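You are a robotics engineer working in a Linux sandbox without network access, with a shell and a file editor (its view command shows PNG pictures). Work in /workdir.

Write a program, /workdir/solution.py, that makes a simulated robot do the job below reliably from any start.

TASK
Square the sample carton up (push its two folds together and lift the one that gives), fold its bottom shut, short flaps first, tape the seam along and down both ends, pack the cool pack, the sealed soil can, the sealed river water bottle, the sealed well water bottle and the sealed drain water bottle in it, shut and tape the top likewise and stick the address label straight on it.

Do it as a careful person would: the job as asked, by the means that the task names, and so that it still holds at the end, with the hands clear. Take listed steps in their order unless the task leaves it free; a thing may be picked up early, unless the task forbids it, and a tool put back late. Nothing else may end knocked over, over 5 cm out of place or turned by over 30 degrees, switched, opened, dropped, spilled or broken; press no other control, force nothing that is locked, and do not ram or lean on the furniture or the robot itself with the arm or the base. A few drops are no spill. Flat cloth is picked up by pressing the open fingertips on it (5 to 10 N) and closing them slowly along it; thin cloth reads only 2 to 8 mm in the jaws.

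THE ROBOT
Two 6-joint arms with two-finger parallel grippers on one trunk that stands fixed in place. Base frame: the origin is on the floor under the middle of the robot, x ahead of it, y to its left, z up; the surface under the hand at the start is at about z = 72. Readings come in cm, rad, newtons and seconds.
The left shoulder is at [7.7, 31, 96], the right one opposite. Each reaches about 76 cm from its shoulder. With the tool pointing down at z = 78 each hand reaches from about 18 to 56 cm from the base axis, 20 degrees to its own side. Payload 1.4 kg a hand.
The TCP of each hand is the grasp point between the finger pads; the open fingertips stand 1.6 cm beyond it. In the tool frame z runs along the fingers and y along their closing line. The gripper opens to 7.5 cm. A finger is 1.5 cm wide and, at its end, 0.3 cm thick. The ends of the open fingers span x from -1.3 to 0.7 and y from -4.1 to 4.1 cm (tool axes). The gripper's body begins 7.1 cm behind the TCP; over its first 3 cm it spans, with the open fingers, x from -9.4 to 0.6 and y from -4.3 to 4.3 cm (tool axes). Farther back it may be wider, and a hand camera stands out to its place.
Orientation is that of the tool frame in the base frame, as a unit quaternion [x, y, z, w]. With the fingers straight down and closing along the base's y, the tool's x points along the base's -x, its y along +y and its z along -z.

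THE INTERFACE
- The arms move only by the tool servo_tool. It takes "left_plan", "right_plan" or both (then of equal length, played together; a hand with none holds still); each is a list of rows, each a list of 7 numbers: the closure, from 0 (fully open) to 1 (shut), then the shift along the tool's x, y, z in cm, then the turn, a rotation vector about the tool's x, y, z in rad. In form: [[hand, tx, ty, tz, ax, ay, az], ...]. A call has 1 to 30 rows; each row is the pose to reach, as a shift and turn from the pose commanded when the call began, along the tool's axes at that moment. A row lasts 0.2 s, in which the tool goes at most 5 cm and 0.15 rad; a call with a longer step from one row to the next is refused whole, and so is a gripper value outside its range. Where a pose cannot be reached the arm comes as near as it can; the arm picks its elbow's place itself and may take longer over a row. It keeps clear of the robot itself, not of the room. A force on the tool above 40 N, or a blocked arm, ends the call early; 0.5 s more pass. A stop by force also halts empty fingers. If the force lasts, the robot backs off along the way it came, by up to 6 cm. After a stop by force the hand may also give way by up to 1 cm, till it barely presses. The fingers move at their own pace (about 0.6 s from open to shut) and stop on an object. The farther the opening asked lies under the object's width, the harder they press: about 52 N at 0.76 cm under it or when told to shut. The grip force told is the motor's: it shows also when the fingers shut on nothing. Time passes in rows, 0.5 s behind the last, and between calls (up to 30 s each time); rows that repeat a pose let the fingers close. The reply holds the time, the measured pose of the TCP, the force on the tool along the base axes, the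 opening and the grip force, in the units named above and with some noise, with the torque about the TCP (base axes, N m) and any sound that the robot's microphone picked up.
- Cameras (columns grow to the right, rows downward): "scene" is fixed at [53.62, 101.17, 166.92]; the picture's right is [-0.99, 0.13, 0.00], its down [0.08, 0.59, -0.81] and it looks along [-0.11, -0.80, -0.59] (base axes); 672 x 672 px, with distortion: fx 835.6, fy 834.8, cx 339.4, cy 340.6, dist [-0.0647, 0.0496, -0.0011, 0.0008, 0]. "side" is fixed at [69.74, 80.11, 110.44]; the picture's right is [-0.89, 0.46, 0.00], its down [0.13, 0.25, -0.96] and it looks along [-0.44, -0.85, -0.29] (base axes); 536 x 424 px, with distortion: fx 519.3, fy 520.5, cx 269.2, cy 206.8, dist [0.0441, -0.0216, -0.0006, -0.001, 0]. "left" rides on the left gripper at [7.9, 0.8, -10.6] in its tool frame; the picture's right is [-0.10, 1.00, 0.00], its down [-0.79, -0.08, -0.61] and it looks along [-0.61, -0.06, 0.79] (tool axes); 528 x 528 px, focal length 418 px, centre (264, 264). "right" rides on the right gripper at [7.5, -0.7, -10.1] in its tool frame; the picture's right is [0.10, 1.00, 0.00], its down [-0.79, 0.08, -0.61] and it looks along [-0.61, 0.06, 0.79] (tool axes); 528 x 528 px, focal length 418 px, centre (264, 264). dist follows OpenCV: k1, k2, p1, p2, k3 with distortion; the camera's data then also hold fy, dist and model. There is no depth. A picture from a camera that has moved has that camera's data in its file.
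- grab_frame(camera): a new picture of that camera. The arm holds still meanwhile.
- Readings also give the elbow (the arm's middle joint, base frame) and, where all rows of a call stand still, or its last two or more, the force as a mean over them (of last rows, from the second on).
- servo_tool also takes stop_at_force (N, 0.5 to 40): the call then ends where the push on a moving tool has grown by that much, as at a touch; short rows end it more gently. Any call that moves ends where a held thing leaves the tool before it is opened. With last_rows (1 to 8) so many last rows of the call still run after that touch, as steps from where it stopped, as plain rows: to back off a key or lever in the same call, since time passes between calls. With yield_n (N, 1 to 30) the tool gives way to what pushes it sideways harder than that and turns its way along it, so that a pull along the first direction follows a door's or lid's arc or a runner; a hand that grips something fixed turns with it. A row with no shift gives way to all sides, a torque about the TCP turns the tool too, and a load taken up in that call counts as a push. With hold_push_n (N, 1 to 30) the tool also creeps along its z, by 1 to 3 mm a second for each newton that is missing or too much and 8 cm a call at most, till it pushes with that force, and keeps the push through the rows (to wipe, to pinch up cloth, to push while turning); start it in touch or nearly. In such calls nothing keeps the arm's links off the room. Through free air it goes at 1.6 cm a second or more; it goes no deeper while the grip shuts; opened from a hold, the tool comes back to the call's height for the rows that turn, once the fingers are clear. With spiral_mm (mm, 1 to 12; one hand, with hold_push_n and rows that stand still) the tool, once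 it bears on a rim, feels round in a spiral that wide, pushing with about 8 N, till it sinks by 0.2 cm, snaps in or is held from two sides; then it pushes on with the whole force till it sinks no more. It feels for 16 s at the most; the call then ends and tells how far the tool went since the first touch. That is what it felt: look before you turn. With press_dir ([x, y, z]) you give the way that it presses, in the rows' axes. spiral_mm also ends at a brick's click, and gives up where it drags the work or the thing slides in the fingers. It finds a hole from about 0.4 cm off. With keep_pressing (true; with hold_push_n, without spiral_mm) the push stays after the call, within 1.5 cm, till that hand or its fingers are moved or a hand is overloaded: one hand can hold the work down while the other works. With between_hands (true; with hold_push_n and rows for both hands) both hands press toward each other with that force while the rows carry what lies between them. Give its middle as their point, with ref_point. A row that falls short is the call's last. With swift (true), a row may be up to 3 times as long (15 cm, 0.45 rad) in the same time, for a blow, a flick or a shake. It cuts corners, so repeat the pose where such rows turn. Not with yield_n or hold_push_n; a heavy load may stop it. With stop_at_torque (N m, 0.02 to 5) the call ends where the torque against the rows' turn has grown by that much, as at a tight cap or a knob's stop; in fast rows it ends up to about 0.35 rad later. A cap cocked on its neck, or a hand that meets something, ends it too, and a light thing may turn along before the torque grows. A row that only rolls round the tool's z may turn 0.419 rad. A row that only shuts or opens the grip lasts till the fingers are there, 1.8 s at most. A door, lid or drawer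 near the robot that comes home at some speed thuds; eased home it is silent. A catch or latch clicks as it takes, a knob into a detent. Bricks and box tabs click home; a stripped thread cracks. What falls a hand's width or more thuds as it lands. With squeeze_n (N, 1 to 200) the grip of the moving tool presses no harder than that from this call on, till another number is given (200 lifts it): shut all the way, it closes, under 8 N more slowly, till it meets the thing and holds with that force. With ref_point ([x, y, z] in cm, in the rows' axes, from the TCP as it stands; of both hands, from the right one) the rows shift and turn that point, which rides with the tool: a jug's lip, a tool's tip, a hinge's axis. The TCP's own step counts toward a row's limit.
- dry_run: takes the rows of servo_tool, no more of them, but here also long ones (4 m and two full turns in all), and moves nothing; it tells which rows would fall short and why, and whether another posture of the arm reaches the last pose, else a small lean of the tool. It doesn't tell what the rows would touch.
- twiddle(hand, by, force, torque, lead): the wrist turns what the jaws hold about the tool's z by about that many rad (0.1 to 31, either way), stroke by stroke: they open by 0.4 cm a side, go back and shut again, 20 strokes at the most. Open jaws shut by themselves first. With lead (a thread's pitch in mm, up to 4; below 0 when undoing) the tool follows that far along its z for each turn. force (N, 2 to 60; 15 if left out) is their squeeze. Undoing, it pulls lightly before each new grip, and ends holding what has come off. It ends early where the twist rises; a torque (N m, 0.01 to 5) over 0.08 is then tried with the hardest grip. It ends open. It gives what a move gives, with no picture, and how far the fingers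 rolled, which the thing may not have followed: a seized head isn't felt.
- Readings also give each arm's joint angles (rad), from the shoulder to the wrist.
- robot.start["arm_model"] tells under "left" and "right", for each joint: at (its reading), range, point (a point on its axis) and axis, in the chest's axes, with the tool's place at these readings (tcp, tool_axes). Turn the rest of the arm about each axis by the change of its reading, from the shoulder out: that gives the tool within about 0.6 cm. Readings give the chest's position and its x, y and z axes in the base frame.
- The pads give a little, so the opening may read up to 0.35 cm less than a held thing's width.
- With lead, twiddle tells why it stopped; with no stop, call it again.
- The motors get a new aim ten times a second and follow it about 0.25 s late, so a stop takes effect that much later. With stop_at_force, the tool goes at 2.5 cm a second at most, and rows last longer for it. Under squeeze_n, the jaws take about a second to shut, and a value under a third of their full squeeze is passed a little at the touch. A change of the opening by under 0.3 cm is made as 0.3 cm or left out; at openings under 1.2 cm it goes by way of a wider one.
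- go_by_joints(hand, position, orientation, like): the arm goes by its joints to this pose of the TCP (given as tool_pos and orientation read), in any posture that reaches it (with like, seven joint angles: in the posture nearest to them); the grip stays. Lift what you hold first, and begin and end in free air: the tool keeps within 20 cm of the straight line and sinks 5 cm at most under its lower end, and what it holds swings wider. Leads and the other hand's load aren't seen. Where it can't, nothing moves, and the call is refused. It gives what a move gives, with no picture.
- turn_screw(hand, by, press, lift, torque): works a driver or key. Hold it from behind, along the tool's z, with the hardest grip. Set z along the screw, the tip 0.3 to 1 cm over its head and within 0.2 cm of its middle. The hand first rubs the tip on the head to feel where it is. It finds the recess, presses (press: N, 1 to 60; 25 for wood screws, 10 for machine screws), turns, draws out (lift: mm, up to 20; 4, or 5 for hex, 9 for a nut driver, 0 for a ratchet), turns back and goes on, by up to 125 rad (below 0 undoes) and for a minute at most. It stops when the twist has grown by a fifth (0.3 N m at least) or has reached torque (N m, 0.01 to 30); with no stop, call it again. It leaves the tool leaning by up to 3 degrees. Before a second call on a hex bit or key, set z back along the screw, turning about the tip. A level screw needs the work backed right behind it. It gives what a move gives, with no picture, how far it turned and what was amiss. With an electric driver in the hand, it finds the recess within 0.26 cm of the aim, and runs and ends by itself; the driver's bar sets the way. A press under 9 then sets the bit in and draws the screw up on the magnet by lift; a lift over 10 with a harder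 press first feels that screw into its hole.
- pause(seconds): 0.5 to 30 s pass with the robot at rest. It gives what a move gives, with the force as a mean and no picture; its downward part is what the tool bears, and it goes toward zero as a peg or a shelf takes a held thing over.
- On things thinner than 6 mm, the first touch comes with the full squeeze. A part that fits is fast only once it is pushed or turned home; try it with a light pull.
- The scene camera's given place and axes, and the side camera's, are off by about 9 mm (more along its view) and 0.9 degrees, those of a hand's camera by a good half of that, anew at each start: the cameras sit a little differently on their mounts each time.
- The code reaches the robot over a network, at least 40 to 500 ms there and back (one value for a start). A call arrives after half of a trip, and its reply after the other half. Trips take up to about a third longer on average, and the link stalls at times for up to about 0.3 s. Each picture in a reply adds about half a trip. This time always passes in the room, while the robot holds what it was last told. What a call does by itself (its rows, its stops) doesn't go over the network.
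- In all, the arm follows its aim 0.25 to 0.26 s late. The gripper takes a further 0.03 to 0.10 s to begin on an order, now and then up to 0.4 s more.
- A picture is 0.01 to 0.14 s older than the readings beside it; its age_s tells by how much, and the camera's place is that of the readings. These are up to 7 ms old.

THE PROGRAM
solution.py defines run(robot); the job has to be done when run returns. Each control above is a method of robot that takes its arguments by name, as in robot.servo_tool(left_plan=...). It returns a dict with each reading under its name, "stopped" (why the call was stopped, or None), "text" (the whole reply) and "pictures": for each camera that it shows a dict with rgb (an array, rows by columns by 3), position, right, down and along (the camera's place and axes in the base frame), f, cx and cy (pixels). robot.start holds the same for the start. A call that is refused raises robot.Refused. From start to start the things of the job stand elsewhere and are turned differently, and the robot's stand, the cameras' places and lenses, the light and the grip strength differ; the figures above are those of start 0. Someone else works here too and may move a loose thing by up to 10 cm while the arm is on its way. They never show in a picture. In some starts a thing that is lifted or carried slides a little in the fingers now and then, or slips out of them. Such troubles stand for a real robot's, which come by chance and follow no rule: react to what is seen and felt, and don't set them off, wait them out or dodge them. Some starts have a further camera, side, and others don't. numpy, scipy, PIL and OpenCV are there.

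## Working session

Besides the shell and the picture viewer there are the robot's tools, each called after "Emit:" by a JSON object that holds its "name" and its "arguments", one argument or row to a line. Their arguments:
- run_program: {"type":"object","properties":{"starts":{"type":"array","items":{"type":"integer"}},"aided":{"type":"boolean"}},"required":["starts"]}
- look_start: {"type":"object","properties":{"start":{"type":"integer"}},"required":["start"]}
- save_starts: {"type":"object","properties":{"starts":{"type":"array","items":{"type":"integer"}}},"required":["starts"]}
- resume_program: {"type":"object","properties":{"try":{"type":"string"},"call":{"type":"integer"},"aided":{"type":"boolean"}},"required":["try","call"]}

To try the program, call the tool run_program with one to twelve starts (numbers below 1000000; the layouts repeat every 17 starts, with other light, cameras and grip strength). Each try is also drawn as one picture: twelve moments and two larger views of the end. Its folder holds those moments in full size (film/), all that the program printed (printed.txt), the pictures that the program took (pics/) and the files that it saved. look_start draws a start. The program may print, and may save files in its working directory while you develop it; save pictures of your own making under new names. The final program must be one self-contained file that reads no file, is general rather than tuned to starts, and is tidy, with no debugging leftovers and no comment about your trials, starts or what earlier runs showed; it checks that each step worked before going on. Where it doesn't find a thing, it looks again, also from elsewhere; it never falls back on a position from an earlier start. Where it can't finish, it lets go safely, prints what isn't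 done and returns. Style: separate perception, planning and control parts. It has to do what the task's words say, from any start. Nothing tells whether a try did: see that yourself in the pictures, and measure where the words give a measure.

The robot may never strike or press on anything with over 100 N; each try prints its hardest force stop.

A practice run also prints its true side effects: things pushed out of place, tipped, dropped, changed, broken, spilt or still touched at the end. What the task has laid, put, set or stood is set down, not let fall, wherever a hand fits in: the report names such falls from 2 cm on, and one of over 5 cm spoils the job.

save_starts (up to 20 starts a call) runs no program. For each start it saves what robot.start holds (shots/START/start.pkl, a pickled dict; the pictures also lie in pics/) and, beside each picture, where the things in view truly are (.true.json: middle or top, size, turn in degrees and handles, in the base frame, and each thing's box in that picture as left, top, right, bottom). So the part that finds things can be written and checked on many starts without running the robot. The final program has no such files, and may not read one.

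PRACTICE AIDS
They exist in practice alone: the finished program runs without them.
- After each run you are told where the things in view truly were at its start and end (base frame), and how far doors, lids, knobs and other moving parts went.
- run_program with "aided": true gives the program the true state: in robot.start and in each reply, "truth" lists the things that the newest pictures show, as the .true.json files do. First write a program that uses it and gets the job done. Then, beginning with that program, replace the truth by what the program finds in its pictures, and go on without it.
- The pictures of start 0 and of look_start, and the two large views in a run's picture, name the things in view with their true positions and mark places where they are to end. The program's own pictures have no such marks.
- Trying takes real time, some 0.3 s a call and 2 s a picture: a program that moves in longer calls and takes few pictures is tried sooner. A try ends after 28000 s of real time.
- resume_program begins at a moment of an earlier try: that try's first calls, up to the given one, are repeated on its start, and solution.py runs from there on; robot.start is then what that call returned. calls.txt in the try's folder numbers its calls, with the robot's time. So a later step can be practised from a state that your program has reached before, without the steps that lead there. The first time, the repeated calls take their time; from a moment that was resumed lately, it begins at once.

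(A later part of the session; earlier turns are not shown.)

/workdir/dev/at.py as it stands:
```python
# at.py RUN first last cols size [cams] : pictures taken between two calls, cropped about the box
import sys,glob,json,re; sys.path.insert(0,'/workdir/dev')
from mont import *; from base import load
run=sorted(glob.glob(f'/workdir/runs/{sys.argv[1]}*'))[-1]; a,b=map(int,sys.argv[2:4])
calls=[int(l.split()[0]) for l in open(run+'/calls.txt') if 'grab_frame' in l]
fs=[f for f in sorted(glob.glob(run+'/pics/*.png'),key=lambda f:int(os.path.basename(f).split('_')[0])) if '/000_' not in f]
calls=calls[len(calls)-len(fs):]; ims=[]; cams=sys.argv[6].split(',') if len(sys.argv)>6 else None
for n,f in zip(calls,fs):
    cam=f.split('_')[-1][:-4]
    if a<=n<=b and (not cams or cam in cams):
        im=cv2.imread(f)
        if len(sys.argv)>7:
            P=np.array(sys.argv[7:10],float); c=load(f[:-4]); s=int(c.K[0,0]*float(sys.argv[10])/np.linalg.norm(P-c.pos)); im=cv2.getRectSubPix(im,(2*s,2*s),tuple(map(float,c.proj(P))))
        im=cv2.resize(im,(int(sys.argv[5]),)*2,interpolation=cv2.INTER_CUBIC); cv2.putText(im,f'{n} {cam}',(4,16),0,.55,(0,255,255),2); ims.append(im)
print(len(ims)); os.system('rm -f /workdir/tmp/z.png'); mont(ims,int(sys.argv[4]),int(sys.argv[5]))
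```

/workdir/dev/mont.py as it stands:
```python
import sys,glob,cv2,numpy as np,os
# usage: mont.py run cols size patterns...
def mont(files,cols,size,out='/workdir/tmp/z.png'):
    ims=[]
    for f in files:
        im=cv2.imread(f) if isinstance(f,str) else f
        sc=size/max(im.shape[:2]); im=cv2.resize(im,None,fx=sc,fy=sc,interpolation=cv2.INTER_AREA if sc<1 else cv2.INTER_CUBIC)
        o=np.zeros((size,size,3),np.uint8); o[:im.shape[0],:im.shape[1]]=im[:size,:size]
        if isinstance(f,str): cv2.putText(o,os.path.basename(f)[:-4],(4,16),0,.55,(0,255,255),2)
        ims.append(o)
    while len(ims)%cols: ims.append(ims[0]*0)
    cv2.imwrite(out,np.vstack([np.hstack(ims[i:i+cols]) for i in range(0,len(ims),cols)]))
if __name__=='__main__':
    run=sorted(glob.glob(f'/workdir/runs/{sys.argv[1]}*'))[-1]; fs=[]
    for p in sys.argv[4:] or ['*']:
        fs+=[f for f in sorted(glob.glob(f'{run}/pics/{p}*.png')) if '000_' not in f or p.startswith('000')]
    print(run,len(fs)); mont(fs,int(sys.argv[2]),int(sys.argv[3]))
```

```bash
cd /workdir; cat src/b_things.py
```

```text
# =====================================================================================================
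# Models of the things
# =====================================================================================================

# Classes of pixels. HIDDEN is whatever the robot covers or the picture doesn't hold.
PLAIN, TABLE, CARD, RED, GREEN, BLUE, AZURE, DARK, PALE, HIDDEN = range(10)
SEEN, DULL = frozenset(range(HIDDEN)), frozenset((PLAIN, DARK))
CORNERS = grid(*[(-1, 1)] * 3)


def cuboid(us, vs, heights):
    return grid(us, vs, heights)


def drum(u, v, radius, heights):
    rim = radius * heading(np.arange(0, 360, 22.5)) + [u, v, 0]
    return np.vstack([rim + height * Z for height in heights])


def patch(us, vs, height, step=2.0):
    return grid(*(np.linspace(*span, 1 + math.ceil(np.ptp(span) / step)) for span in (us, vs)), [height])


def ring(u, v, radii, height):
    return np.vstack([radius * heading(np.arange(0, 360, 45) + 22.5 * i) + [u, v, height]
                      for i, radius in enumerate(radii)])


def border(us, vs, height, step=3.0):
    return np.vstack([patch(us, (v, v), height, step) for v in vs] + [patch((u, u), vs, height, step) for u in us])


class Thing:
    """A rigid thing on the table.

    pattern: groups of (points, the classes seen there), by which it is searched for.
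    outlines: (convex pieces, their classes, the classes beside them), by which it is measured.
    blocks: (u range, v range, heights, rounding) that it fills.
    period: the turn that brings it onto itself; 0 if it is round.
    """

    def __init__(self, name, pattern, outlines, blocks, period):
        self.name, self.pattern, self.outlines, self.blocks, self.period = name, pattern, outlines, blocks, period
        self.radius = max(math.hypot(np.abs(us).max(), np.abs(vs).max()) + extra for us, vs, _, extra in blocks)
        self.is_long = self.radius > 12                             # a part may lie out of sight under the robot's beam
        self.place = None

    def solids(self, place=None):
        return [Solid.on(place or self.place, *block) for block in self.blocks]

    def forms(self):
        """The thing in each of the ways in which it may rest on the table."""
        return [self]


class Item(Thing):
    """A thing to pack; the fingertips take it `grip_height` over its foot, where it is `width` wide."""

    def __init__(self, name, pattern, outlines, block, period, width, grip_height, weight):
        super().__init__(name, pattern, outlines, [block], period)
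        self.width, self.grip_height, self.weight = width, grip_height, weight
        self.height, self.reach = block[2][1], max(0, block[0][1] - width / 2)


class Bottle(Item):
    """It stands and is taken by its cap; or it has fallen over, its cap along u, and is taken by its body."""

    def __init__(self, name, colour, lying=False):
        self.colour, self.lying, cap = colour, lying, drum(0, 0, 1.53, (6.15, 7.6))
        if lying:
            cap, body = (piece[:, ::-1] + [-3.8, 0, 1.95] for piece in (cap, drum(0, 0, 1.95, (0, 5))))
            pattern = [(patch((2.7, 3.5), (-0.7, 0.7), 2.0, 0.8), {colour}),
                       (patch((-3, 0.5), (-1, 1), 2.0, 1.0), {PALE, PLAIN}),
                       (np.vstack([patch((-2, 4), (v, v), 2.0) for v in (-3.6, 3.6)]), SEEN - {colour, PALE})]
            outlines = [([cap], {colour}, {TABLE}), ([body], {PALE, PLAIN}, {TABLE})]
            super().__init__(name, pattern, outlines, ((-3.8, 3.8), (-1.95, 1.95), (0, 3.9), 0), 360, 3.9, 0.9, 0.8)
        else:
            pattern = [(ring(0, 0, (0.5, 1.0), 7.2), {colour}), (ring(0, 0, (2.9, 3.4), 7.2), SEEN - {colour})]
            outlines = [([cap], {colour}, SEEN - {colour, DARK})]
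            super().__init__(name, pattern, outlines, ((0, 0), (0, 0), (0, 7.6), 1.95), 0, 3.0, 5.7, 0.8)

    def forms(self):
        other = Bottle(self.name, self.colour, not self.lying)
        other.place = self.place
        return [self, other]


def make_can():
    pattern = [(ring(0, 0, (0.8, 1.5, 2.1), 3.2), {PALE}), (ring(0, 0, (4.0, 4.6), 3.2), {TABLE})]
    outlines = [([drum(0, 0, 2.7, (3.2,))], {PALE}, SEEN - {PALE})]
    return Item('soil can', pattern, outlines, ((0, 0), (0, 0), (0, 3.2), 2.7), 0, 5.4, 1.0, 1.0)


def make_cool_pack():
    pattern = [(patch((-4, 4), (-1.9, 1.9), 2.4, 1.3), {AZURE}),
               (border((-6.2, 6.2), (-3.9, 3.9), 2.0), SEEN - {AZURE})]
    outlines = [([cuboid((-4.7, 4.7), (-2.3, 2.3), (0, 2.4)), cuboid((-4.9, 4.9), (-2.6, 2.6), (0.5, 1.9))],
                 {AZURE}, {TABLE})]
    return Item('cool pack', pattern, outlines, ((-5.8, 5.8), (-2.6, 2.6), (0, 2.4), 0), 180, 5.2, 0.8, 1.3)


class Table:
    """The table top. A wall with a window frame stands behind it, and other furniture may stand at its sides."""

    def __init__(self, place, half):
        self.place, self.half = place, half

    def inset(self, points):
        """How far points lie within the top's edges."""
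        return (self.half - np.abs(self.place.local(points)[..., :2])).min(-1)

    def surroundings(self):
        depth, width = self.half
        return [Solid.on(self.place, (depth + 3, depth + 60), (-200, 200), (-70, 150)),
                Solid.on(self.place, (min(depth, 63 - depth) - 1, depth + 9), (-200, 200), (6, 150))] + [
            Solid.on(self.place, (8 - depth, depth + 3), (side * (width + 9), side * (width + 90)), (-70, 14))
            for side in (-1, 1)]


class Leaflet(Thing):
    """The instruction card; it faces along -v and leans back."""

    WIDTH, FOOT, HEIGHT, LEAN = 21.0, 9.65, 26.5, 30

    def __init__(self):
        def face(us, height):
            v = height * sin(self.LEAN) / cos(self.LEAN) - self.FOOT
            return patch(us, (v, v), height, 4.0)

        across = -self.WIDTH, self.WIDTH
        pattern = [(face((-19, 19), height), {PALE, CARD, PLAIN}) for height in (2.0, 10.0, 20.0)] + [
            (patch((-19, 19), (-11.5, -11.5), 0.0, 4.0), {TABLE}),
            (np.vstack([patch((u, u), (-10, 2), 0.0, 3.0) for u in (-23, 23)]), {TABLE})]
        pieces = [np.vstack([face(across, height)[[0, -1]] for height in (0, self.HEIGHT)]),
                  cuboid(across, (-self.FOOT, self.FOOT), (0.2,))]
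        super().__init__('leaflet', pattern, [(pieces, {PALE, PLAIN}, {TABLE})],
                         [(across, (-self.FOOT, self.FOOT), (0, 0.4), 0), (across, (2, 7), (0, 19), 0)], 360)

    def solids(self, place=None):
        place, slope = place or self.place, self.HEIGHT / cos(self.LEAN) / 2
        rot = place.rot @ spin(0, math.radians(-self.LEAN))
        face = Solid(place.at(0, -self.FOOT) + rot @ [0, 0.3, slope], [self.WIDTH, 0.3, slope], rot)
        return super().solids(place) + [face]


LABEL_HEIGHT, LABEL_LENGTH = 7.5, 11.4


def make_feeder():
    """The feeder, placed by its label: the label's free end points along -v."""
    pattern = [(patch((-3, 3), (-5, 3), LABEL_HEIGHT), {PALE}),
               (patch((-3, 3), (4.7, 4.7), LABEL_HEIGHT), {BLUE, AZURE}),
               (np.vstack([patch((u, u), (0, 7), LABEL_HEIGHT) for u in (-4.9, 4.9)]), DULL),
               (patch((-3, 3), (7.2, 7.2), LABEL_HEIGHT), DULL)]
    outlines = [([cuboid((-3.8, 3.8), (-5.7, 5.7), (LABEL_HEIGHT,))], {PALE, BLUE, AZURE}, DULL | {TABLE})]
    return Thing('address label', pattern, outlines, [((-6, 6), (-3.3, 8.5), (0, 7.5), 0)], 360)


GUN_MID = 2.9                                                       # height of the lying gun's middle plane
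ROLLER, ROLL = np.array([14.15, -5.05, 0.0]), np.array([3.3, 0.9, 0.0])
ROLLER_RADIUS = 1.2
GUN_SPHERES = np.array(
    [[u, -1.7, 0, 1.9] for u in (-14, -11, -8, -5)]
    + [[*(ROLL + 3.2 * heading(angle) + side * Z), 2.3] for angle in range(0, 360, 45) for side in (-1, 1)]
    + [[u, v, side, 1.5] for u, v in (ROLLER[:2], (12.8, -3.2), (10.5, -3)) for side in (-1.6, 1.6)])


def make_gun():
    """The tape gun on its side; u runs from the handle to the head."""
    pattern = [(ring(*ROLL[:2], (1.5, 3.0), 5.3), {RED}), (ring(*ROLL[:2], (4.5, 4.7), 5.3), {CARD}),
               (patch((-14, -4.5), (-1.7, -1.7), 4.2, 1.0), {RED}), (ring(*ROLLER[:2], (0.5,), 5.0), DULL),
               (np.vstack([ring(*ROLLER[:2], (2.6,), 4.0)[[0, 6, 7]], ring(*ROLL[:2], (7.0,), 4.0)[1:4]]), {TABLE, PALE})]
    outlines = [([drum(*ROLL[:2], 3.75, (5.3,))], {RED}, {CARD}),
                ([cuboid((-15.2, -3.5), (-2.7, -0.7), (1.5, 4.3))], {RED}, {TABLE}),
                ([drum(*ROLL[:2], 5.35, (0.5, 5.3))], {CARD}, {TABLE}),
                ([drum(*ROLLER[:2], ROLLER_RADIUS, (0.4, 5.4))], DULL, {TABLE, PALE})]
    blocks = [((-15.4, -2), (-2.8, -0.6), (0, 4.5), 0), ((3.3, 3.3), (0.9, 0.9), (0, 5.8), 5.35),
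              ((8, 15.4), (-6.3, -1.5), (0, 5.6), 0)]
    return Thing('tape gun', pattern, outlines, blocks, 360)


HALF_LENGTH, HALF_WIDTH, BOARD = 11.7, 8.18, 0.36                   # of the walls' middle planes
FLAP, LONG_HINGE, SHORT_HINGE = 8.05, 5.07, 4.7                     # hinges: from the walls' middle
FLAT_ENDS, FLAT_SIDE = (-11.55, 27.6), LONG_HINGE + FLAP


def make_flat_carton():
    """The flat carton, placed by its lower long wall: folds at u = FLAT_ENDS, bottom flaps along -v."""
    inner = (FLAT_ENDS[0] + 1.5, FLAT_ENDS[1] - 1.5), (1.5 - FLAT_SIDE, FLAT_SIDE - 1.5)
    outer = (FLAT_ENDS[0] - 1.5, FLAT_ENDS[1] + 1.5), (-1.5 - FLAT_SIDE, FLAT_SIDE + 1.5)
    pattern = [(border(*inner, 1.0, 4.0), {CARD}), (border(*outer, 0.5, 4.0), SEEN - {CARD})]
    pieces = [cuboid(FLAT_ENDS, (-LONG_HINGE, LONG_HINGE), (0, 0.7)),
              cuboid((-11.3, 11.3), (-FLAT_SIDE, FLAT_SIDE), (0, 0.36)),
              cuboid((4.7, 27.3), (-FLAT_SIDE, FLAT_SIDE), (0.9, 1.25)),
              cuboid((-11.3, 27.3), (-12.75, 12.75), (0.4, 0.8))]
    blocks = [(FLAT_ENDS, (-FLAT_SIDE, FLAT_SIDE), (0, 1.3), 0)]
    return Thing('carton', pattern, [(pieces, {CARD}, {TABLE, PLAIN, PALE})], blocks, 360)


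RIGHT_END, FAR_SIDE, LEFT_END, NEAR_SIDE = SIDES = (0, 90, 180, 270)        # the walls, by the way they face


def panel(middle, along, normal, rise, low, high):
    """A sheet of board that reaches `along` to both sides and from low to high in the direction `rise`."""
    return Solid(middle + (low + high) / 2 * rise, [norm(along), BOARD / 2, (high - low) / 2],
                 np.array([unit(along), normal, rise]).T)


class Box:
    """The opened carton. It lies on a long wall, stands on its lower flaps or stands on its shut bottom."""

    name = 'carton'

    def __init__(self, place, shear, lying=False, on_flaps=True):
        self.place, self.shear, self.lying, self.on_flaps = place, shear, lying, on_flaps
        self.angles = dict.fromkeys(SIDES, 0.0)                     # of the upper flaps; 90 is shut

    @property
    def middle(self):
        """The height of the walls' middle."""
        return FLAT_SIDE if self.on_flaps else LONG_HINGE + BOARD / 2

    @property
    def top(self):
        """The height of the upper face when it is shut."""
        return self.middle + LONG_HINGE + BOARD / 2

    @property
    def numbers(self):
        return np.array([*self.place.numbers, self.shear, *self.angles.values()])

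    def like(self, numbers):
        box = Box(Place(*numbers[:3]), numbers[3], self.lying, self.on_flaps)
        box.angles = dict(zip(SIDES, numbers[4:]))
        return box

    def at(self, place=None, shear=None, angles=None):
        return self.like([*(place or self.place).numbers, shear or self.shear, *(angles or self.angles.values())])

    def sprung(self):
        """The shut box as it would be if one long flap or both had sprung up again."""
        return [self.at(angles=[87, far, 87, near]) for far, near in ((32, 90), (90, 38), (44, 44))]

    def upright(self):
        return Box(self.place, self.shear, on_flaps=False)

    def panels(self):
        """The walls, with the lower flaps, and the upper flaps."""
        a, b, panels = HALF_LENGTH * X, HALF_WIDTH * heading(self.shear), []
        for side, middle, along in zip(SIDES, (a, b, -a, -b), (b, -a, -b, a)):
            hinge, out, angle = LONG_HINGE if side % 180 else SHORT_HINGE, np.cross(unit(along), Z), self.angles[side]
            panels += [panel(middle, along, out, Z, -hinge - (FLAP if self.on_flaps else BOARD / 2), hinge),
                       panel(middle + hinge * Z, along - 0.35 * unit(along), cos(angle) * out + sin(angle) * Z,
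                             cos(angle) * Z - sin(angle) * out, 0, FLAP)]
        if not self.on_flaps:
            panels.append(panel(-LONG_HINGE * Z, a, Z, Y, -HALF_WIDTH, HALF_WIDTH))
        rot = self.place.rot @ spin(0, math.pi / 2 * self.lying)
        centre = self.place.origin + (rot @ b + BOARD / 2 * Z if self.lying else self.middle * Z)
        return [Solid(centre + rot @ solid.centre, solid.half, rot @ solid.rot) for solid in panels]

    def pieces(self):
        return [solid.centre + (CORNERS * solid.half) @ solid.rot.T for solid in self.panels()]

    def solids(self):
        corners = self.place.local(np.vstack(self.pieces()))
        return [Solid.on(self.place, *np.c_[corners.min(0), corners.max(0)])]

    def on_flap(self, side, angle, radius, along=0.0, proud=0.0):
        """A point on an upper flap at this angle, and the way that folds the flap further."""
        out = heading(self.place.yaw + side)
        half, hinge = (HALF_WIDTH, LONG_HINGE) if side % 180 else (HALF_LENGTH, SHORT_HINGE)
        push = -cos(angle) * out - sin(angle) * Z
        return (self.place.at(0, 0, self.middle + hinge) + half * out + along * np.cross(Z, out)
                + radius * (cos(angle) * Z - sin(angle) * out) - proud * push), push
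```

```bash
cd /workdir; sed -n 1,26p runs/142_start100/log.txt | cut -c1-260; ls runs/142_start100/pics | sed -n 1,60p | tr '\n' ' '; sed -n 60,72p runs/142_start100/calls.txt | cut -c1-200; python3 dev/at.py 142_start100 58 80 4 400; dev/show descend sight confirm
```

```text
#1 survey:2526 L 38,42,110 e-0.1,-0.0,-0.1 a0 g7.5 
#3 survey:2526 R 18,-58,103 e-0.2,0.0,0.0 a1 g7.5 
#5 survey:2526 L 46,23,110 e-0.3,-0.1,-0.3 a0 g7.5 
#7 survey:2526 R 40,-38,110 e0.3,0.2,-0.1 a0 g7.5 
#9 survey:2526 L 36,10,110 e-0.1,-0.1,-0.1 a0 g7.5 
#11 survey:2526 R 33,-18,107 e0.0,0.2,0.2 a0 g7.5 
#14 park:2461 R 38,-45,110 e-0.1,-0.0,-0.3 a1 g7.5 
#15 park:2461 R 37,-51,111 e-0.2,0.0,-0.1 a1 g7.5 
#16 survey:2543 L 48,21,94 e0.1,0.3,0.1 a1 g7.5 
#18 survey:2543 L 27,28,90 e-0.1,0.3,-0.1 a0 g7.5 
#20 survey:2543 L 31,15,94 e0.0,0.1,0.1 a0 g7.5 
#22 survey:2543 L 54,1,90 e-0.1,0.0,0.3 a1 g7.5 
#24 survey:2543 L 57,-1,87 e0.1,-0.1,0.3 a1 g7.5 
#26 survey:2543 L 35,23,92 e-0.1,-0.2,0.1 a1 g7.5 
#28 park:2461 L 37,51,111 e0.2,0.2,-0.7 a1 g7.5 
#29 survey:2543 R 53,-9,98 e0.1,0.2,0.2 a0 g7.5 
#30 survey:2543 R 49,3,94 e0.0,0.2,0.3 a1 g7.5 
#32 survey:2543 R 34,7,97 e-0.0,0.3,-0.5 a0 g7.5 
#34 survey:2543 R 34,-42,81 e-0.1,-0.0,0.1 a0 g7.5 
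#36 survey:2543 R 22,-15,81 e0.0,-0.0,0.1 a0 g7.5 
#38 survey:2543 R 56,-38,80 e0.0,-0.1,0.3 a0 g7.5 
#40 survey:2543 R 28,8,91 e-0.4,0.1,-0.3 a1 g7.5 
#42 park:2461 R 37,-51,111 e-0.2,-0.1,0.1 a0 g7.5 
{'leafl': [0.96, 0.69], 'carto': [1.0, 0.99], 'addre': [0.81, 0.95], 'tape ': [0.95, 0.58], 'river': [0.98, 1.09], 'well ': [0.98, 1.02], 'drain': [0.99, 1.17], 'cool ': [0.87, 1.06], 'soil ': [0.92, 0.91]} 0.724486893996084
   off leafl[-0.9  1.1  1.1] addre[-1.9  0.7  1.2] carto[-1.4  0.4  1.3] cool [-2. -0.  1.] soil [-2.2  0.5  0. ] river[-1.9  0.5  0. ] well [-1.5  0.8  0. ] drain[-2.   0.4  0. ]
== checkpoint 43 1 find everything on the table  cpu=19 t=105
000_left.json 000_left.png 000_right.json 000_right.png 000_scene.json 000_scene.png 000_side.json 000_side.png 003_left.json 003_left.png 006_right.json 006_right.png 008_left.json 008_left.png 011_right.json 011_right.png 013_left.json 013_left.png 016_right.json 016_right.png 017_scene.json 017_scene.png 023_left.json 023_left.png 025_left.json 025_left.png 028_left.json 028_left.png 030_left.json 030_left.png 033_left.json 033_left.png 035_left.json 035_left.png 041_right.json 041_right.png 044_right.json 044_right.png 047_right.json 047_right.png 050_right.json 050_right.png 052_right.json 052_right.png 055_right.json 055_right.png 058_scene.json 058_scene.png 059_scene.json 059_scene.png 061_right.json 061_right.png 064_scene.json 064_scene.png 065_right.json 065_right.png 074_scene.json 074_scene.png 076_right.json 076_right.png 60 179.5 s grab_frame
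61 187.2 s servo_tool
62 194.0 s servo_tool
63 195.9 s servo_tool
64 196.1 s grab_frame
65 198.7 s servo_tool
66 199.8 s servo_tool
67 201.9 s servo_tool
68 203.7 s servo_tool
69 205.4 s servo_tool
70 207.4 s servo_tool
71 207.6 s grab_frame
72 209.7 s servo_tool
9
# c_control.py
    def descend(self, hand, *way):
        """Come down to a target that lies close over something hard."""
        self.move(1.2, **{hand: [*way[:-1], way[-1].raised(1.4)]})
        self.settle(hand, within=0.4)
        self.move(CREEP, **{hand: way[-1]})
# d_perception.py
def sight(thing, picture):
    """Where one uncalibrated picture shows a thing whose place is roughly known, or None."""
    yaws = thing.place.yaw + np.arange(-12, 13, 3) if thing.period else None
    survey = Survey([picture], thing.place.origin, 6 + thing.radius)
    place, score = survey.search(thing, yaws, norm(survey.points - thing.place.origin[:2]) < 6)
    if score < (0.3 if thing.period else 0.55):
        return None
    place, quality = measure(thing, place, [picture])
    return place if quality > 0.6 else None
# j_worker.py
    def confirm(self, thing, *hands):
        """From where the hands wait: make sure that a thing is still in its place, and measure it once more."""
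        pictures = [self.eyes.take(name) for name in ('scene', *hands)]
        (_, anywhere), (_, here) = self.search_near(thing, pictures, 12, 20), self.search_near(thing, pictures, 2, 4)
        self.scores[thing.name] = anywhere, here
        if anywhere > max(here + 0.15, 0.3):
            raise Setback(f'the {thing.name} is not where it was')
        return measure(thing, thing.place, pictures, 0.7)[0]
```

View /workdir/tmp/z.png

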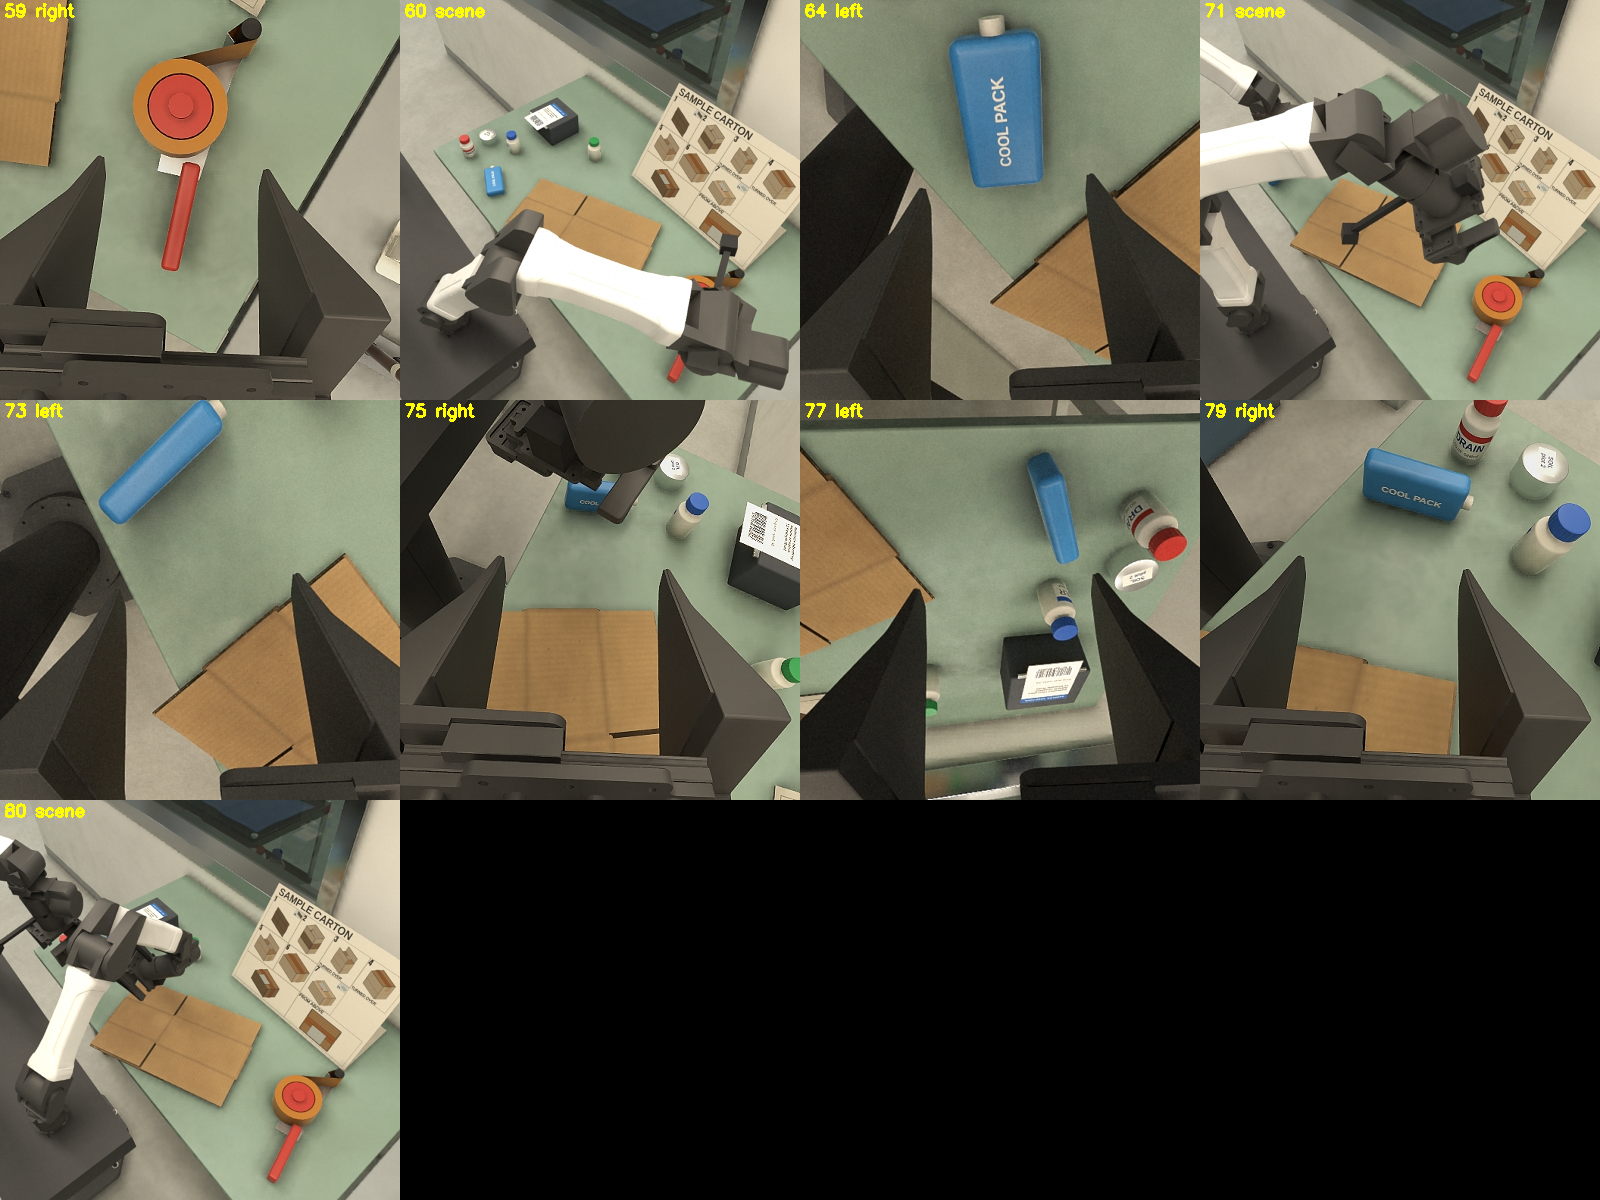

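```bash
cd /workdir; cat src/n_tape.py src/g_gun.py; sed -n 357,402p runs/142_start97/log.txt | cut -c1-200
```

```text
class Taper(Folder):
    """Handling the tape gun, and taping a seam."""

    WALL_FORCE, TOP_FORCE = 6.0, 7.5
    SILENCE = 2.7                        # tape that is being laid is heard at least once in so many cm
    line = steer = 0.0                   # where the roller is to run, across the seam, and the aim that keeps it there
    firmness = 1.0                       # how much harder than usual the roller has to be pressed
    heard_at = None                      # where the roller was when the tape was last heard
    slippery = ()                        # the holds that the gun has slipped from
    taped = False                        # a whole strip is laid, and not yet inspected

    def find_gun(self):
        self.find(self.world.gun)
        self.park(LEFT)

    def grasp_gun(self, hold):
        hands, gun = self.hands, self.world.gun
        self.travel(RIGHT, on_gun(gun.place, hold).raised(6.5))
        gun.place = self.confirm(gun, RIGHT)
        grip = on_gun(gun.place, hold)
        hands.descend(RIGHT, grip.raised(4), grip)
        hands.grip(RIGHT, 0)
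        if abs(hold.gap - 2.2 - hands.gap(RIGHT)) > 0.5:
            raise Setback('the tape gun is not in the fingers')
        return grip.opened(0)

    def release_gun(self, hold, place):
        self.world.gun.place = place
        self.hands.grip(RIGHT, hold.gap)
        self.hands.move(1.5, right=on_gun(place, hold).raised(7))

    def shift_gun(self, lattice, merits):
        """Slide the gun, with one hold, toward the place of most merit."""
        hold, path = lattice.plan_shift(merits, self.slippery)
        self.slippery += (hold,)
        self.grasp_gun(hold)
        self.hands.move(0.8, 3, right=[on_gun(place, hold).opened(0) for place in path])
        self.hands.settle(RIGHT, within=0.4)
        if self.hands.gap(RIGHT) > hold.gap - 2.7:
            self.slippery = self.slippery[:-1]
        self.release_gun(hold, path[-1])
        self.find_gun()

    def stage_gun(self):
        """Slide the gun to where the hand can take it as taping needs it. Returns whether it lies there."""
        world, arm = self.world, self.arms[RIGHT]
        self.find_gun()
        world.gun_home = world.gun_home or world.gun.place
        for shifts, least in enumerate((0.6, 0.3, 0, -0.3, -0.6)):
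            ready = room_to_lift(arm, [world.gun.place], world.solids(world.gun))[0] > least
            if ready and (shifts or self.work or off_work([world.gun.place]) > 24):
                return True
            lattice = GunLattice(world, arm)
            merits = lattice.readiness()
            if merits.max() == -np.inf or shifts == 4:
                break
            self.shift_gun(lattice, merits)
        return False

    def return_gun(self):
        """Slide the gun back to its own place."""
        world = self.world
        self.find_gun()
        for limit in (0.45, 0.65, 0.7, 0.75):
            if misplacement(world.gun.place, world.gun_home) > limit:
                lattice = GunLattice(world, self.arms[RIGHT])
                self.shift_gun(lattice, -3 * lattice.misplacement - 20 * np.maximum(0, lattice.misplacement - 0.45))
        if misplacement(world.gun.place, world.gun_home) > 0.9:
            raise Setback('the tape gun is not back in its place')

    def take_gun(self):
        grip = self.grasp_gun(GUN_GRIP)
        self.hands.loads[RIGHT] = HELD_GUN
        self.hands.move(1.0, right=[grip.raised(height) for height in (0.5, 13)])

    def holds_gun(self):
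        return self.hands.loads[RIGHT].weight == HELD_GUN.weight

    def lose_gun(self):
        """The gun has slipped out: expect it under the place where it was."""
        pose = self.hands.pose(RIGHT)
        self.world.gun.place = Place(*pose.point(in_hand(GUN_GRIP, ZERO))[:2], bearing((pose.rot @ GUN_GRIP.rot.T)[:, 0]))
        self.hands.loads[RIGHT] = Load()

    def lay_gun(self):
        hands, place = self.hands, self.world.gun.place
        grip = on_gun(place, GUN_GRIP).opened(0)
        self.travel(RIGHT, grip.raised(13), without=(self.world.gun,))
        hands.move(1.2, right=grip.raised(2.5))
        hands.move(CREEP, right=[grip, grip.raised(-0.3).pushing(-HELD_GUN.weight * Z, at=HELD_GUN.centre)])
        hands.loads[RIGHT] = Load()
        hands.targets[RIGHT] = hands.targets[RIGHT].slack()
        self.release_gun(GUN_GRIP, place)

    def roll(self, *stops, speed=0.45):
        """Lead the roller through (u, height, force) stops, steering it along its line. Returns its true u and height."""
        hands, box = self.hands, self.world.carton
        hands.sounds = ''
        hands.move(speed, 2.5, right=[roller_at(box, u, height, self.firmness * force, *lean).shifted(
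            (self.line + self.steer) * box.place.v) for u, height, force, *lean in stops])
        u, v, height = box.place.local(hands.pose(RIGHT).point(HELD_ROLLER)) - box.top * Z
        off = np.hypot(u - stops[-1][0], height - stops[-1][1])
        if abs(v - self.line) > 3 or off > 4.5:
            raise Setback('the roller has left the seam')
        self.steer += (0.7 if off < 2 else 0.3) * (self.line - v)
        if hands.heard('rip'):
            self.heard_at = np.array([u, height])
        return u, height

    def seek(self, first, *stops):
        """The tape takes only under a firm push close to the seam: go over some stops again till it is heard."""
        line, self.firmness = self.line, 1.42
        for aside in (0, 1.1, -1.1, 2.2, -2.2):
            self.line = line + aside
            self.roll(first)
            self.heard_at = None
            for stop in stops:
                reached = self.roll(stop)
            if self.heard_at is not None:
                return reached
        raise Setback('the tape does not take')

    def lay(self, stops):
        """Roll the strip on through stops, listening to it. Returns the roller's last u and height."""
        for index, stop in enumerate(stops):
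            reached = self.roll(stop)
            if index > 1 and norm(reached - self.heard_at) > self.SILENCE:
                reached = self.seek(*stops[max(0, index - 3):index + 1])
            if self.hands.heard('snap'):
                raise Setback('the tape has torn')
        return reached

    def roll_up_right_end(self):
        """Start the strip on the right wall and bring it over the edge. Returns the roller's place on the top."""
        push, self.line, self.steer, self.firmness, self.heard_at = -self.WALL_FORCE * X, 0.0, 0.0, 1.0, None
        off, on = (ROLLER_U + 1, -TAPE_DOWN, ZERO), (ROLLER_U, -TAPE_DOWN, push)
        self.roll(off)
        wall, _ = self.roll((ROLLER_U, -TAPE_DOWN, ZERO), on, speed=CREEP)
        if abs(wall - ROLLER_U) > 2:
            raise Setback('the carton gave way to the roller')
        rising = [(wall, height, push) for height in (-TAPE_DOWN + 0.4, -2.8)]
        self.roll(*rising)
        if self.heard_at is None:
            self.seek(off, on, *rising)
        self.roll((wall, -1, push))
        self.firmness = 1.0
        self.roll((wall, -0.2, push / 2))
        for height in np.arange(0.8, 3.5, 0.5):
            if self.roll((wall, height, push / 2.5))[0] < wall - 1.5:
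                return self.roll((wall - 2.2, height, ZERO), (wall - 2.2, ROLLER_RADIUS, -self.TOP_FORCE * Z))
        raise Setback('the roller did not get over the edge')

    def roll_down_left_end(self, top):
        """Bring the strip over the left edge and down the wall, and tip the gun till its blade cuts."""
        push, level, self.firmness = self.WALL_FORCE * X, top - ROLLER_RADIUS, 1.0
        for u in np.arange(-END_U + 1, -END_U - 4, -0.6):
            if self.roll((u, top, -self.WALL_FORCE * Z))[1] < top - 0.7:
                break
        self.roll((-ROLLER_U - 0.4, level - 2.3, ZERO))
        wall, _ = self.roll((-ROLLER_U, level - 2.3, push), speed=CREEP)
        if self.hands.heard('snap'):
            raise Setback('the tape has torn')
        wall, _ = self.lay([(wall, level - depth, push) for depth in np.linspace(2, TAPE_DOWN - 0.4, 3)])
        end, sounds = level - TAPE_DOWN, ''
        for lean in np.arange(END_LEAN, CUT_LEAN - 7, -4):
            self.roll((wall, end, push, lean))
            sounds += self.hands.sounds
            if sounds.rfind('snap') > sounds.rfind('rip'):
                return self.roll((wall, end, ZERO, lean), (wall - 3, end, ZERO, lean), speed=1)
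        raise Setback('the tape was not cut')

    def tape_seam(self):
        """With the flaps held shut: run the tape up the right end, along the seam and down the left end."""
        hands, box, press = self.hands, self.world.carton, -self.TOP_FORCE * Z
        holder = hands.targets[LEFT].slack()
        above, pin = self.way(PIN_DOWN, box, other=taping_spheres(self.arms[RIGHT], box))
        self.travel(RIGHT, roller_at(box, ROLLER_U + 4, -TAPE_DOWN), without=(self.world.gun,))
        edge, top = self.roll_up_right_end()
        self.lay([(u, top, press - 0.7 * X) for u in np.linspace(edge - 1, HANDOVER_U, 5)])
        self.roll((HANDOVER_U, top, 1.3 * press))
        hands.move(1.2, left=[holder, holder.raised(4).shifted(-5 * box.place.u), above, pin.raised(1.5)])
        hands.move(CREEP, left=[pin, pin.pushing(-3 * Z)])
        if hands.lag(LEFT)[2] < -1.2:
            raise Setback('the carton is not under the finger')
        hands.bear_down(LEFT, hold_force(box))
        _, top = self.lay([(u, top, press) for u in np.linspace(HANDOVER_U, -END_U + 2, 11)])
        self.roll_down_left_end(top)
        hands.move(1.2, left=[pin, above, above.raised(5)])
        self.park(LEFT)
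        hands.move(1.5, right=hands.targets[RIGHT].raised(TAPE_DOWN + 5))

    def looks_shut(self, *hands):
        shut = self.world.carton = self.world.carton.at(angles=[90] * 4)
        box = self.find_box(2, 4, hands, or_else=shut.sprung())
        if min(box.angles[FAR_SIDE], box.angles[NEAR_SIDE]) > 76:
            self.world.carton = box.at(angles=[90] * 4)
        return self.world.carton is not box

    def seal(self):
        """Shut the long flaps and tape them; then see that they stay shut by themselves."""
        if not self.taped:
            if not self.stage_gun():
                raise Setback('the tape gun cannot be taken')
            self.shut_longs()
            if not self.looks_shut(RIGHT):
                raise Setback('a long flap has slipped from under the fingers')
            self.take_gun()
            self.tape_seam()
            self.taped = True
            self.lay_gun()
        self.park(*HANDS)
        shut, self.taped = self.looks_shut(*HANDS), False
        if not shut:
            raise Setback('the tape does not hold')


# ---- shifting the tape gun

WORK_AREA = np.array([43, -14, TABLE_Z])


def room_at_gun(arm, hold, places, solids, lifts=(0, 6), **conditions):
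    """The room for the hand that holds the gun at these places, and over them."""
    rots = np.array([place.rot for place in places])
    pos = np.array([place.origin for place in places]) + rots @ (hold.pos + GUN_MID * Z)
    return np.min([ease(arm, pos + lift * Z, rots @ hold.rot, hold.gap, solids, **conditions) for lift in lifts], 0)


def room_to_lift(arm, places, solids):
    """The room for taking the gun as it is held for taping."""
    return np.minimum(room_at_gun(arm, GUN_GRIP, places, solids, (0,)),
                      room_at_gun(arm, GUN_GRIP, places, solids, (4, 9, 14), held=HELD_GUN.spheres))


def gun_spheres(places):
    return np.array([place.world(GUN_SPHERES[:, :3] + GUN_MID * Z) for place in places])


def gun_fits(world, places):
    """Whether the gun may lie at these places: on the table, and no nearer to anything than it is."""
    rooms = clearance(gun_spheres([world.gun.place, *places]), GUN_SPHERES[:, 3], world.solids(world.gun))
    plate = np.array([place.world([[-3, -2, 0], [-3, 2, 0], [12, -4, 0], [4, 4, 0]]) for place in places])
    return (rooms[1:] > min(1.8, rooms[0] - 0.2)) & (world.table.inset(plate).min(-1) > 0)


def off_work(places):
    return norm(gun_spheres(places) - WORK_AREA).min(-1)


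def misplacement(place, home):
    """1 where a thing begins to be out of place."""
    return max(place.distance(home) / 5, abs(wrap(place.yaw - home.yaw)) / 30)


class GunLattice:
    """The places to which the gun might be slid, in even steps from where it lies."""

    STEP, COUNTS = np.array([1.5, 1.5, 7.5]), (14, 14, 14)

    def __init__(self, world, arm):
        self.arm, self.home, self.solids = arm, world.gun_home, world.solids(world.gun)
        steps = grid(*(np.arange(-count, count + 1) for count in self.COUNTS))
        places = [Place(*numbers) for numbers in world.gun.place.numbers + steps * self.STEP]
        here = ~steps.any(1)
        kept = here | (gun_fits(world, places) & [place.distance(self.home) < 19 for place in places])
        self.places, self.start = list(itertools.compress(places, kept)), np.flatnonzero(here[kept])[0]
        self.index = np.where(kept, np.cumsum(kept) - 1, -1).reshape(2 * np.array(self.COUNTS) + 1)
        self.misplacement = np.array([misplacement(place, self.home) for place in self.places])

    def neighbours(self):
        """For each kind of step: its length, the places that it leads from, and those that it leads to."""
        framed = np.pad(self.index, 1, constant_values=-1)
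        for step in grid(*[(-1, 0, 1)] * 3).astype(int):
            other = np.roll(framed, step, (0, 1, 2))
            both = (framed >= 0) & (other >= 0)
            if step.any():
                yield norm(step), framed[both], other[both]

    def readiness(self):
        """The merits of the places for taking the gun as taping needs it: near its own, and off the work area."""
        rooms = room_to_lift(self.arm, self.places, self.solids)
        worst = rooms.copy()
        for length, here, there in self.neighbours():
            if length == 1:
                worst[here] = np.minimum(worst[here], rooms[there])
        rooms, off = np.minimum(0.7 * rooms + 0.3 * np.maximum(worst, -3), 2.2), off_work(self.places)
        return np.where((rooms > -0.4) & (off > 20), 1.5 * rooms + np.minimum(off, 30) / 4 - self.misplacement, -np.inf)

    def plan_shift(self, merits, slippery=()):
        """The first hold on the easiest way to the best place, and the places through which it slides the gun."""
        def strain(room):
            return np.where(room > -1.2, np.maximum(0, 1.5 - room) ** 2, np.inf)

        count, steps, links = len(self.places), list(self.neighbours()), []
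        for layer, hold in enumerate(GUN_HOLDS, 1):
            low, high = (room_at_gun(self.arm, hold, self.places, self.solids, (lift,)) for lift in (0, 6))
            free, sliding = np.arange(count), 0.04 + 0.03 * strain(low)
            taking = 0.8 + 0.015 * layer + 0.1 * strain(np.minimum(low, high)) + slippery.count(hold)
            links.append((taking, free, free + layer * count))
            links += [(length * (sliding[here] + sliding[there]) / 2, here + layer * count, there + layer * count)
                      for length, here, there in steps]
        cost, here, there = map(np.concatenate, zip(*links))
        able = np.isfinite(cost)
        graph = csr_matrix((cost[able], (here[able], there[able])), shape=[count * (1 + len(GUN_HOLDS))] * 2)
        costs, before = dijkstra(graph, directed=False, indices=self.start, return_predecessors=True)
        merits = np.where(np.arange(count) == self.start, -np.inf, merits - costs[:count])
        if merits.max() == -np.inf:
            raise Setback('no way to shift the tape gun')
        way = [merits.argmax()]
        while way[0] != self.start:
            way.insert(0, before[way[0]])
        leg = list(itertools.takewhile(lambda node: node >= count, way[1:]))
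        return GUN_HOLDS[leg[0] // count - 1], [self.places[node % count] for node in leg]
== checkpoint 356 6 fold the long bottom flaps  cpu=1 t=885
#359 look_at:2516 R 18,-37,96 e0.2,-0.1,-0.1 a0 g7.5 
   find tape gun [ 20.8 -41.  406.8] err [-1.8 -0.3 -1.2] [0.53, 0.84]
#361 park:2461 L 37,51,111 e-0.0,0.1,-0.1 a0 g2.6 
#362 grasp_gun:3136 R 33,-34,81 e-0.1,0.1,-0.0 a0 g4.6 
#365 descend:807 R 33,-35,76 e-0.2,0.1,-0.0 a0 g4.6 
#366 descend:809 R 33,-35,75 e-0.2,0.1,-0.0 a0 g4.6 
#367 grasp_gun:3140 R 33,-35,75 e-0.2,0.0,-0.1 a0 g2.3 
#368 shift_gun:3155 R 20,-45,75 e0.1,-0.1,0.0 a1 g2.3 
#369 shift_gun:3155 R 11,-56,75 e-0.0,0.0,0.1 a0 g2.3 
#370 release_gun:3147 R 11,-56,75 e0.0,0.0,0.1 a0 g4.6 
#371 release_gun:3148 R 11,-56,82 e0.1,0.0,-0.0 a0 g4.6 
#373 look_at:2516 R 4,-49,92 e-0.0,0.0,-0.0 a0 g7.5 
   find tape gun [  4.3 -44.9 318.8] err [-1.7 -0.4 -2.2] [0.88, 0.47]
#375 grasp_gun:3136 R 11,-56,81 e-0.1,0.1,0.0 a0 g4.6 
#378 descend:807 R 11,-56,76 e-0.0,0.2,0.0 a0 g4.6 
#379 descend:809 R 11,-56,75 e-0.1,0.2,0.0 a0 g4.6 
#380 grasp_gun:3140 R 11,-56,75 e-0.1,0.2,-0.0 a0 g2.3 
#381 shift_gun:3155 R 16,-51,75 e-0.2,0.1,-0.1 a1 g2.3 
#382 shift_gun:3155 R 16,-49,75 e-0.1,0.1,-0.1 a1 g2.3 
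#383 release_gun:3147 R 16,-49,75 e-0.2,0.3,-0.1 a0 g4.6 
#384 release_gun:3148 R 16,-49,82 e-0.0,0.1,0.0 a0 g4.6 
#386 look_at:2516 R 19,-47,89 e-0.1,0.0,-0.1 a0 g7.5 
   find tape gun [ 21.8 -37.1 261.1] err [-1.9 -0.9 -0.9] [0.76, 0.41]
Setback while trying to tape the bottom: the tape gun cannot be taken
#389 let_go:3553 L 37,51,111 e-0.1,0.3,0.0 a0 g2.6 | R 19,-47,89 e-0.1,-0.0,-0.1 a0 g7.5 
#390 withdraw:2477 R 19,-47,89 e-0.1,-0.0,-0.1 a0 g7.5 
#391 withdraw:2477 L 37,51,111 e-0.1,0.3,0.0 a0 g4.2 
#392 park:2461 R 35,-52,107 e-0.1,0.1,-0.2 a0 g7.5 
#393 park:2461 R 37,-51,111 e0.1,-0.0,0.3 a1 g7.5 
#395 look_at:2516 R 32,-20,115 e-0.1,0.1,-0.0 a0 g7.5 
   box  [ 40.9 -12.3 -60.5  89.2  82.9  36.1  90.2  38.7] err [-1.  -1.4 -2.5  1.2 -4.9 -0.7  2.3  1.2] (np.float64(0.9018691588785047), 2)
#399 look_at:2516 R 19,-38,95 e-0.1,-0.0,-0.0 a1 g7.5 
   find tape gun [ 21.9 -37.1 260.6] err [-1.8 -0.9 -1.4] [0.85, 0.54]
#401 grasp_gun:3136 R 16,-49,81 e-0.2,0.2,-0.1 a1 g4.6 
#402 grasp_gun:3136 R 16,-49,81 e-0.2,0.2,-0.1 a1 g4.6 
#405 descend:807 R 16,-49,76 e-0.2,0.2,0.0 a1 g4.6 
#406 descend:809 R 16,-49,75 e-0.2,0.2,-0.0 a1 g4.6 
#407 grasp_gun:3140 R 16,-49,75 e-0.3,0.3,-0.2 a1 g2.3 
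#408 shift_gun:3155 R 16,-50,75 e-0.1,-0.0,-0.1 a1 g2.3 
#409 release_gun:3147 R 16,-50,75 e-0.0,-0.0,-0.1 a0 g4.6 
#410 release_gun:3148 R 16,-50,82 e-0.1,0.1,0.0 a0 g4.6 
#412 look_at:2516 R 15,-42,93 e-0.1,-0.0,-0.0 a0 g7.5 
   find tape gun [ 21.1 -37.6 266.1] err [-1.8 -1.  -1.9] [0.79, 0.63]
Setback while trying to tape the bottom: the tape gun cannot be taken
#415 let_go:3553 L 37,51,111 e-0.1,0.3,-0.0 a1 g4.2 | R 15,-42,93 e-0.1,-0.1,-0.0 a0 g7.5 
```

```bash
cd /workdir; sed -n 586,640p runs/142_start94/log.txt | cut -c1-200; python3 dev/at.py 142_start94 560 590 4 400
```

```text
== checkpoint 545 11 fold the long top flaps  cpu=2 t=1361
#548 look_at:2516 R 42,-46,98 e-0.1,-0.1,0.2 a0 g7.5 
   find tape gun [ 48.3 -42.2  39.2] err [-0.9 -0.6  0.2] [0.81, 0.51]
#550 park:2461 L 37,51,111 e0.1,0.1,0.1 a0 g2.6 
   T [50.9, -13.6, 77.2] yaw -60 tilt 90 | Rw=90
#551 approach:2470 L 45,-12,95 e-0.2,-0.1,0.2 a1 g5.6 
#552 approach:2470 R 38,-26,93 e-0.3,0.1,-0.2 a0 g0.0 
#553 approach:2470 R 38,-24,93 e-0.3,-0.0,-0.1 a1 g0.0 
#557 shut_longs:3109 L 45,-12,90 e-0.3,-0.2,0.1 a1 g5.6 | R 38,-24,88 e-0.1,0.1,0.0 a0 g0.0 
#558 shut_longs:3110 L 39,-14,83 e0.9,-1.0,0.5 a3 g5.6 F-0,-0,-7 | R 42,-22,83 e-0.1,-0.0,0.1 a0 g0.0 F0,0,-7 
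   T [50.8, -13.6, 77.2] yaw -60 tilt 90 | Bt=90 Ft=88 Lt=90 Rt=90
#559 bear_down:786 L 40,-15,83 e-0.1,-0.1,0.4 a0 g5.6 F0,0,-12 
   T [50.8, -13.6, 77.2] yaw -60 tilt 90 | Ft=90
#560 shut_longs:3115 R 42,-28,88 e-0.1,-0.0,0.1 a0 g0.0 
#562 look_at:2516 R 29,-23,107 e0.1,-0.0,0.2 a0 g7.5 
   box  [ 42.8 -18.5 -60.4  91.1  90.2  87.7  90.   90.1] err [-1.  -0.8 -0.4  0.9  0.2 -2.4  0.  -0.2] (np.float64(1.0436363636363637), 2)
#564 grasp_gun:3136 R 46,-46,79 e-0.0,0.0,0.2 a0 g4.4 
#567 descend:807 R 46,-47,74 e-0.3,-0.1,0.1 a0 g4.4 
#568 descend:809 R 46,-47,73 e-0.4,-0.1,0.1 a1 g4.4 
#569 grasp_gun:3140 R 46,-47,73 e-0.4,-0.1,-0.0 a1 g2.2 
#570 take_gun:3192 R 46,-47,86 e-0.3,0.1,-0.4 a1 g2.2 | roller 26.2,7.5,4.7 
#571 tape_seam:3295 R 57,-44,105 e0.1,-0.2,-0.4 a1 g2.2 | roller 24.8,1.1,3.5 
#572 tape_seam:3295 R 53,-32,97 e4.4,-8.4,11.0 a16 g0.0 | roller 27.7,3.4,6.3 STOP stopped in row 6 (right hand): the held thing left the tool; the commanded pose is now the heard: thud
   T [51.1, -14.0, 77.2] yaw -60 tilt 90 | Bt=82 Ft=83
Setback while trying to tape the top: stopped in row 6 (right hand): the held thing left the tool; the commanded pose is now the measured one
#574 let_go:3553 L 41,-15,84 e-0.1,0.3,-0.2 a1 g5.6 | R 57,-41,108 e0.2,0.1,3.4 a7 g0.0 | roller 29.8,4.8,10.0 
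   T [51.1, -14.0, 77.2] yaw -60 tilt 90 | Bt=78 Ft=79
#575 withdraw:2477 R 57,-41,108 e-0.2,0.2,1.3 a3 g1.6 
#576 withdraw:2477 L 41,-15,84 e-0.1,0.2,-0.1 a1 g7.2 
   T [51.1, -14.0, 77.2] yaw -60 tilt 90 | Bt=74 Ft=76
#577 withdraw:2485 L 39,-13,88 e-0.2,0.2,-1.3 a2 g7.2 
   T [51.1, -13.9, 77.2] yaw -60 tilt 90 | Bt=53 Ft=55 Lt=88 Rt=88
#578 withdraw:2485 L 39,-13,94 e-0.2,0.3,-1.7 a3 g7.2 
   T [51.1, -13.9, 77.2] yaw -60 tilt 90 | Ft=52
#579 withdraw:2485 L 39,-13,100 e-0.1,0.2,-1.1 a2 g7.2 
#580 park:2461 L 37,51,111 e0.4,-0.2,1.3 a3 g7.2 
#581 anchor left [-0.4  0.1 -0.3] None 
#582 park:2461 R 37,-51,111 e0.2,-0.1,-0.0 a0 g1.6 
#583 anchor right [ 0.1 -0.1 -0. ] None 
#585 look_at:2516 R 37,-28,105 e-0.0,0.0,-0.2 a1 g7.5 
   box  [ 42.8 -18.7 -59.9  90.4  85.4  57.5  92.8  93.2] err [-1.2 -0.7  0.1  0.1 -1.9  5.2  5.4 41.2] (np.float64(0.9029850746268657), 2)
#589 look_at:2516 R 44,-42,99 e0.0,0.1,-0.2 a0 g7.5 
#591 look_at:2516 L 37,-26,100 e-0.4,-0.0,0.2 a0 g7.5 
#593 look_at:2516 R 52,-48,99 e-0.1,0.0,0.1 a0 g7.5 
#595 look_at:2516 L 50,-24,100 e0.1,0.1,-0.7 a0 g7.5 
   find tape gun [ 57.9 -43.8 -28.8] err [  1.1   1.7 -89.8] [-0.05, 0.0]
#598 look_at:2516 R 45,-52,96 e-0.1,0.0,-0.4 a1 g7.5 
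#600 look_at:2516 L 38,-27,99 e-0.0,-0.1,0.5 a1 g7.5 
#601 look_at:2516 L 38,-27,100 e0.0,-0.1,0.2 a1 g7.5 
#603 look_at:2516 R 48,-43,102 e-0.1,-0.1,-0.5 a1 g7.5 
#605 look_at:2516 L 35,-30,102 e-0.3,0.1,-0.9 a1 g7.5 
   find tape gun [ 57.9 -43.8 -28.8] err [  1.1   1.7 -89.8] [0.05, 0.08]
Setback while trying to tape the top: the tape gun is not to be seen
#608 let_go:3553 L 35,-30,102 e-0.3,0.1,-0.9 a1 g7.5 | R 48,-43,102 e-0.1,-0.1,-0.5 a1 g7.5 
#609 withdraw:2477 R 48,-43,102 e-0.1,-0.1,-0.5 a1 g7.5 
10
```

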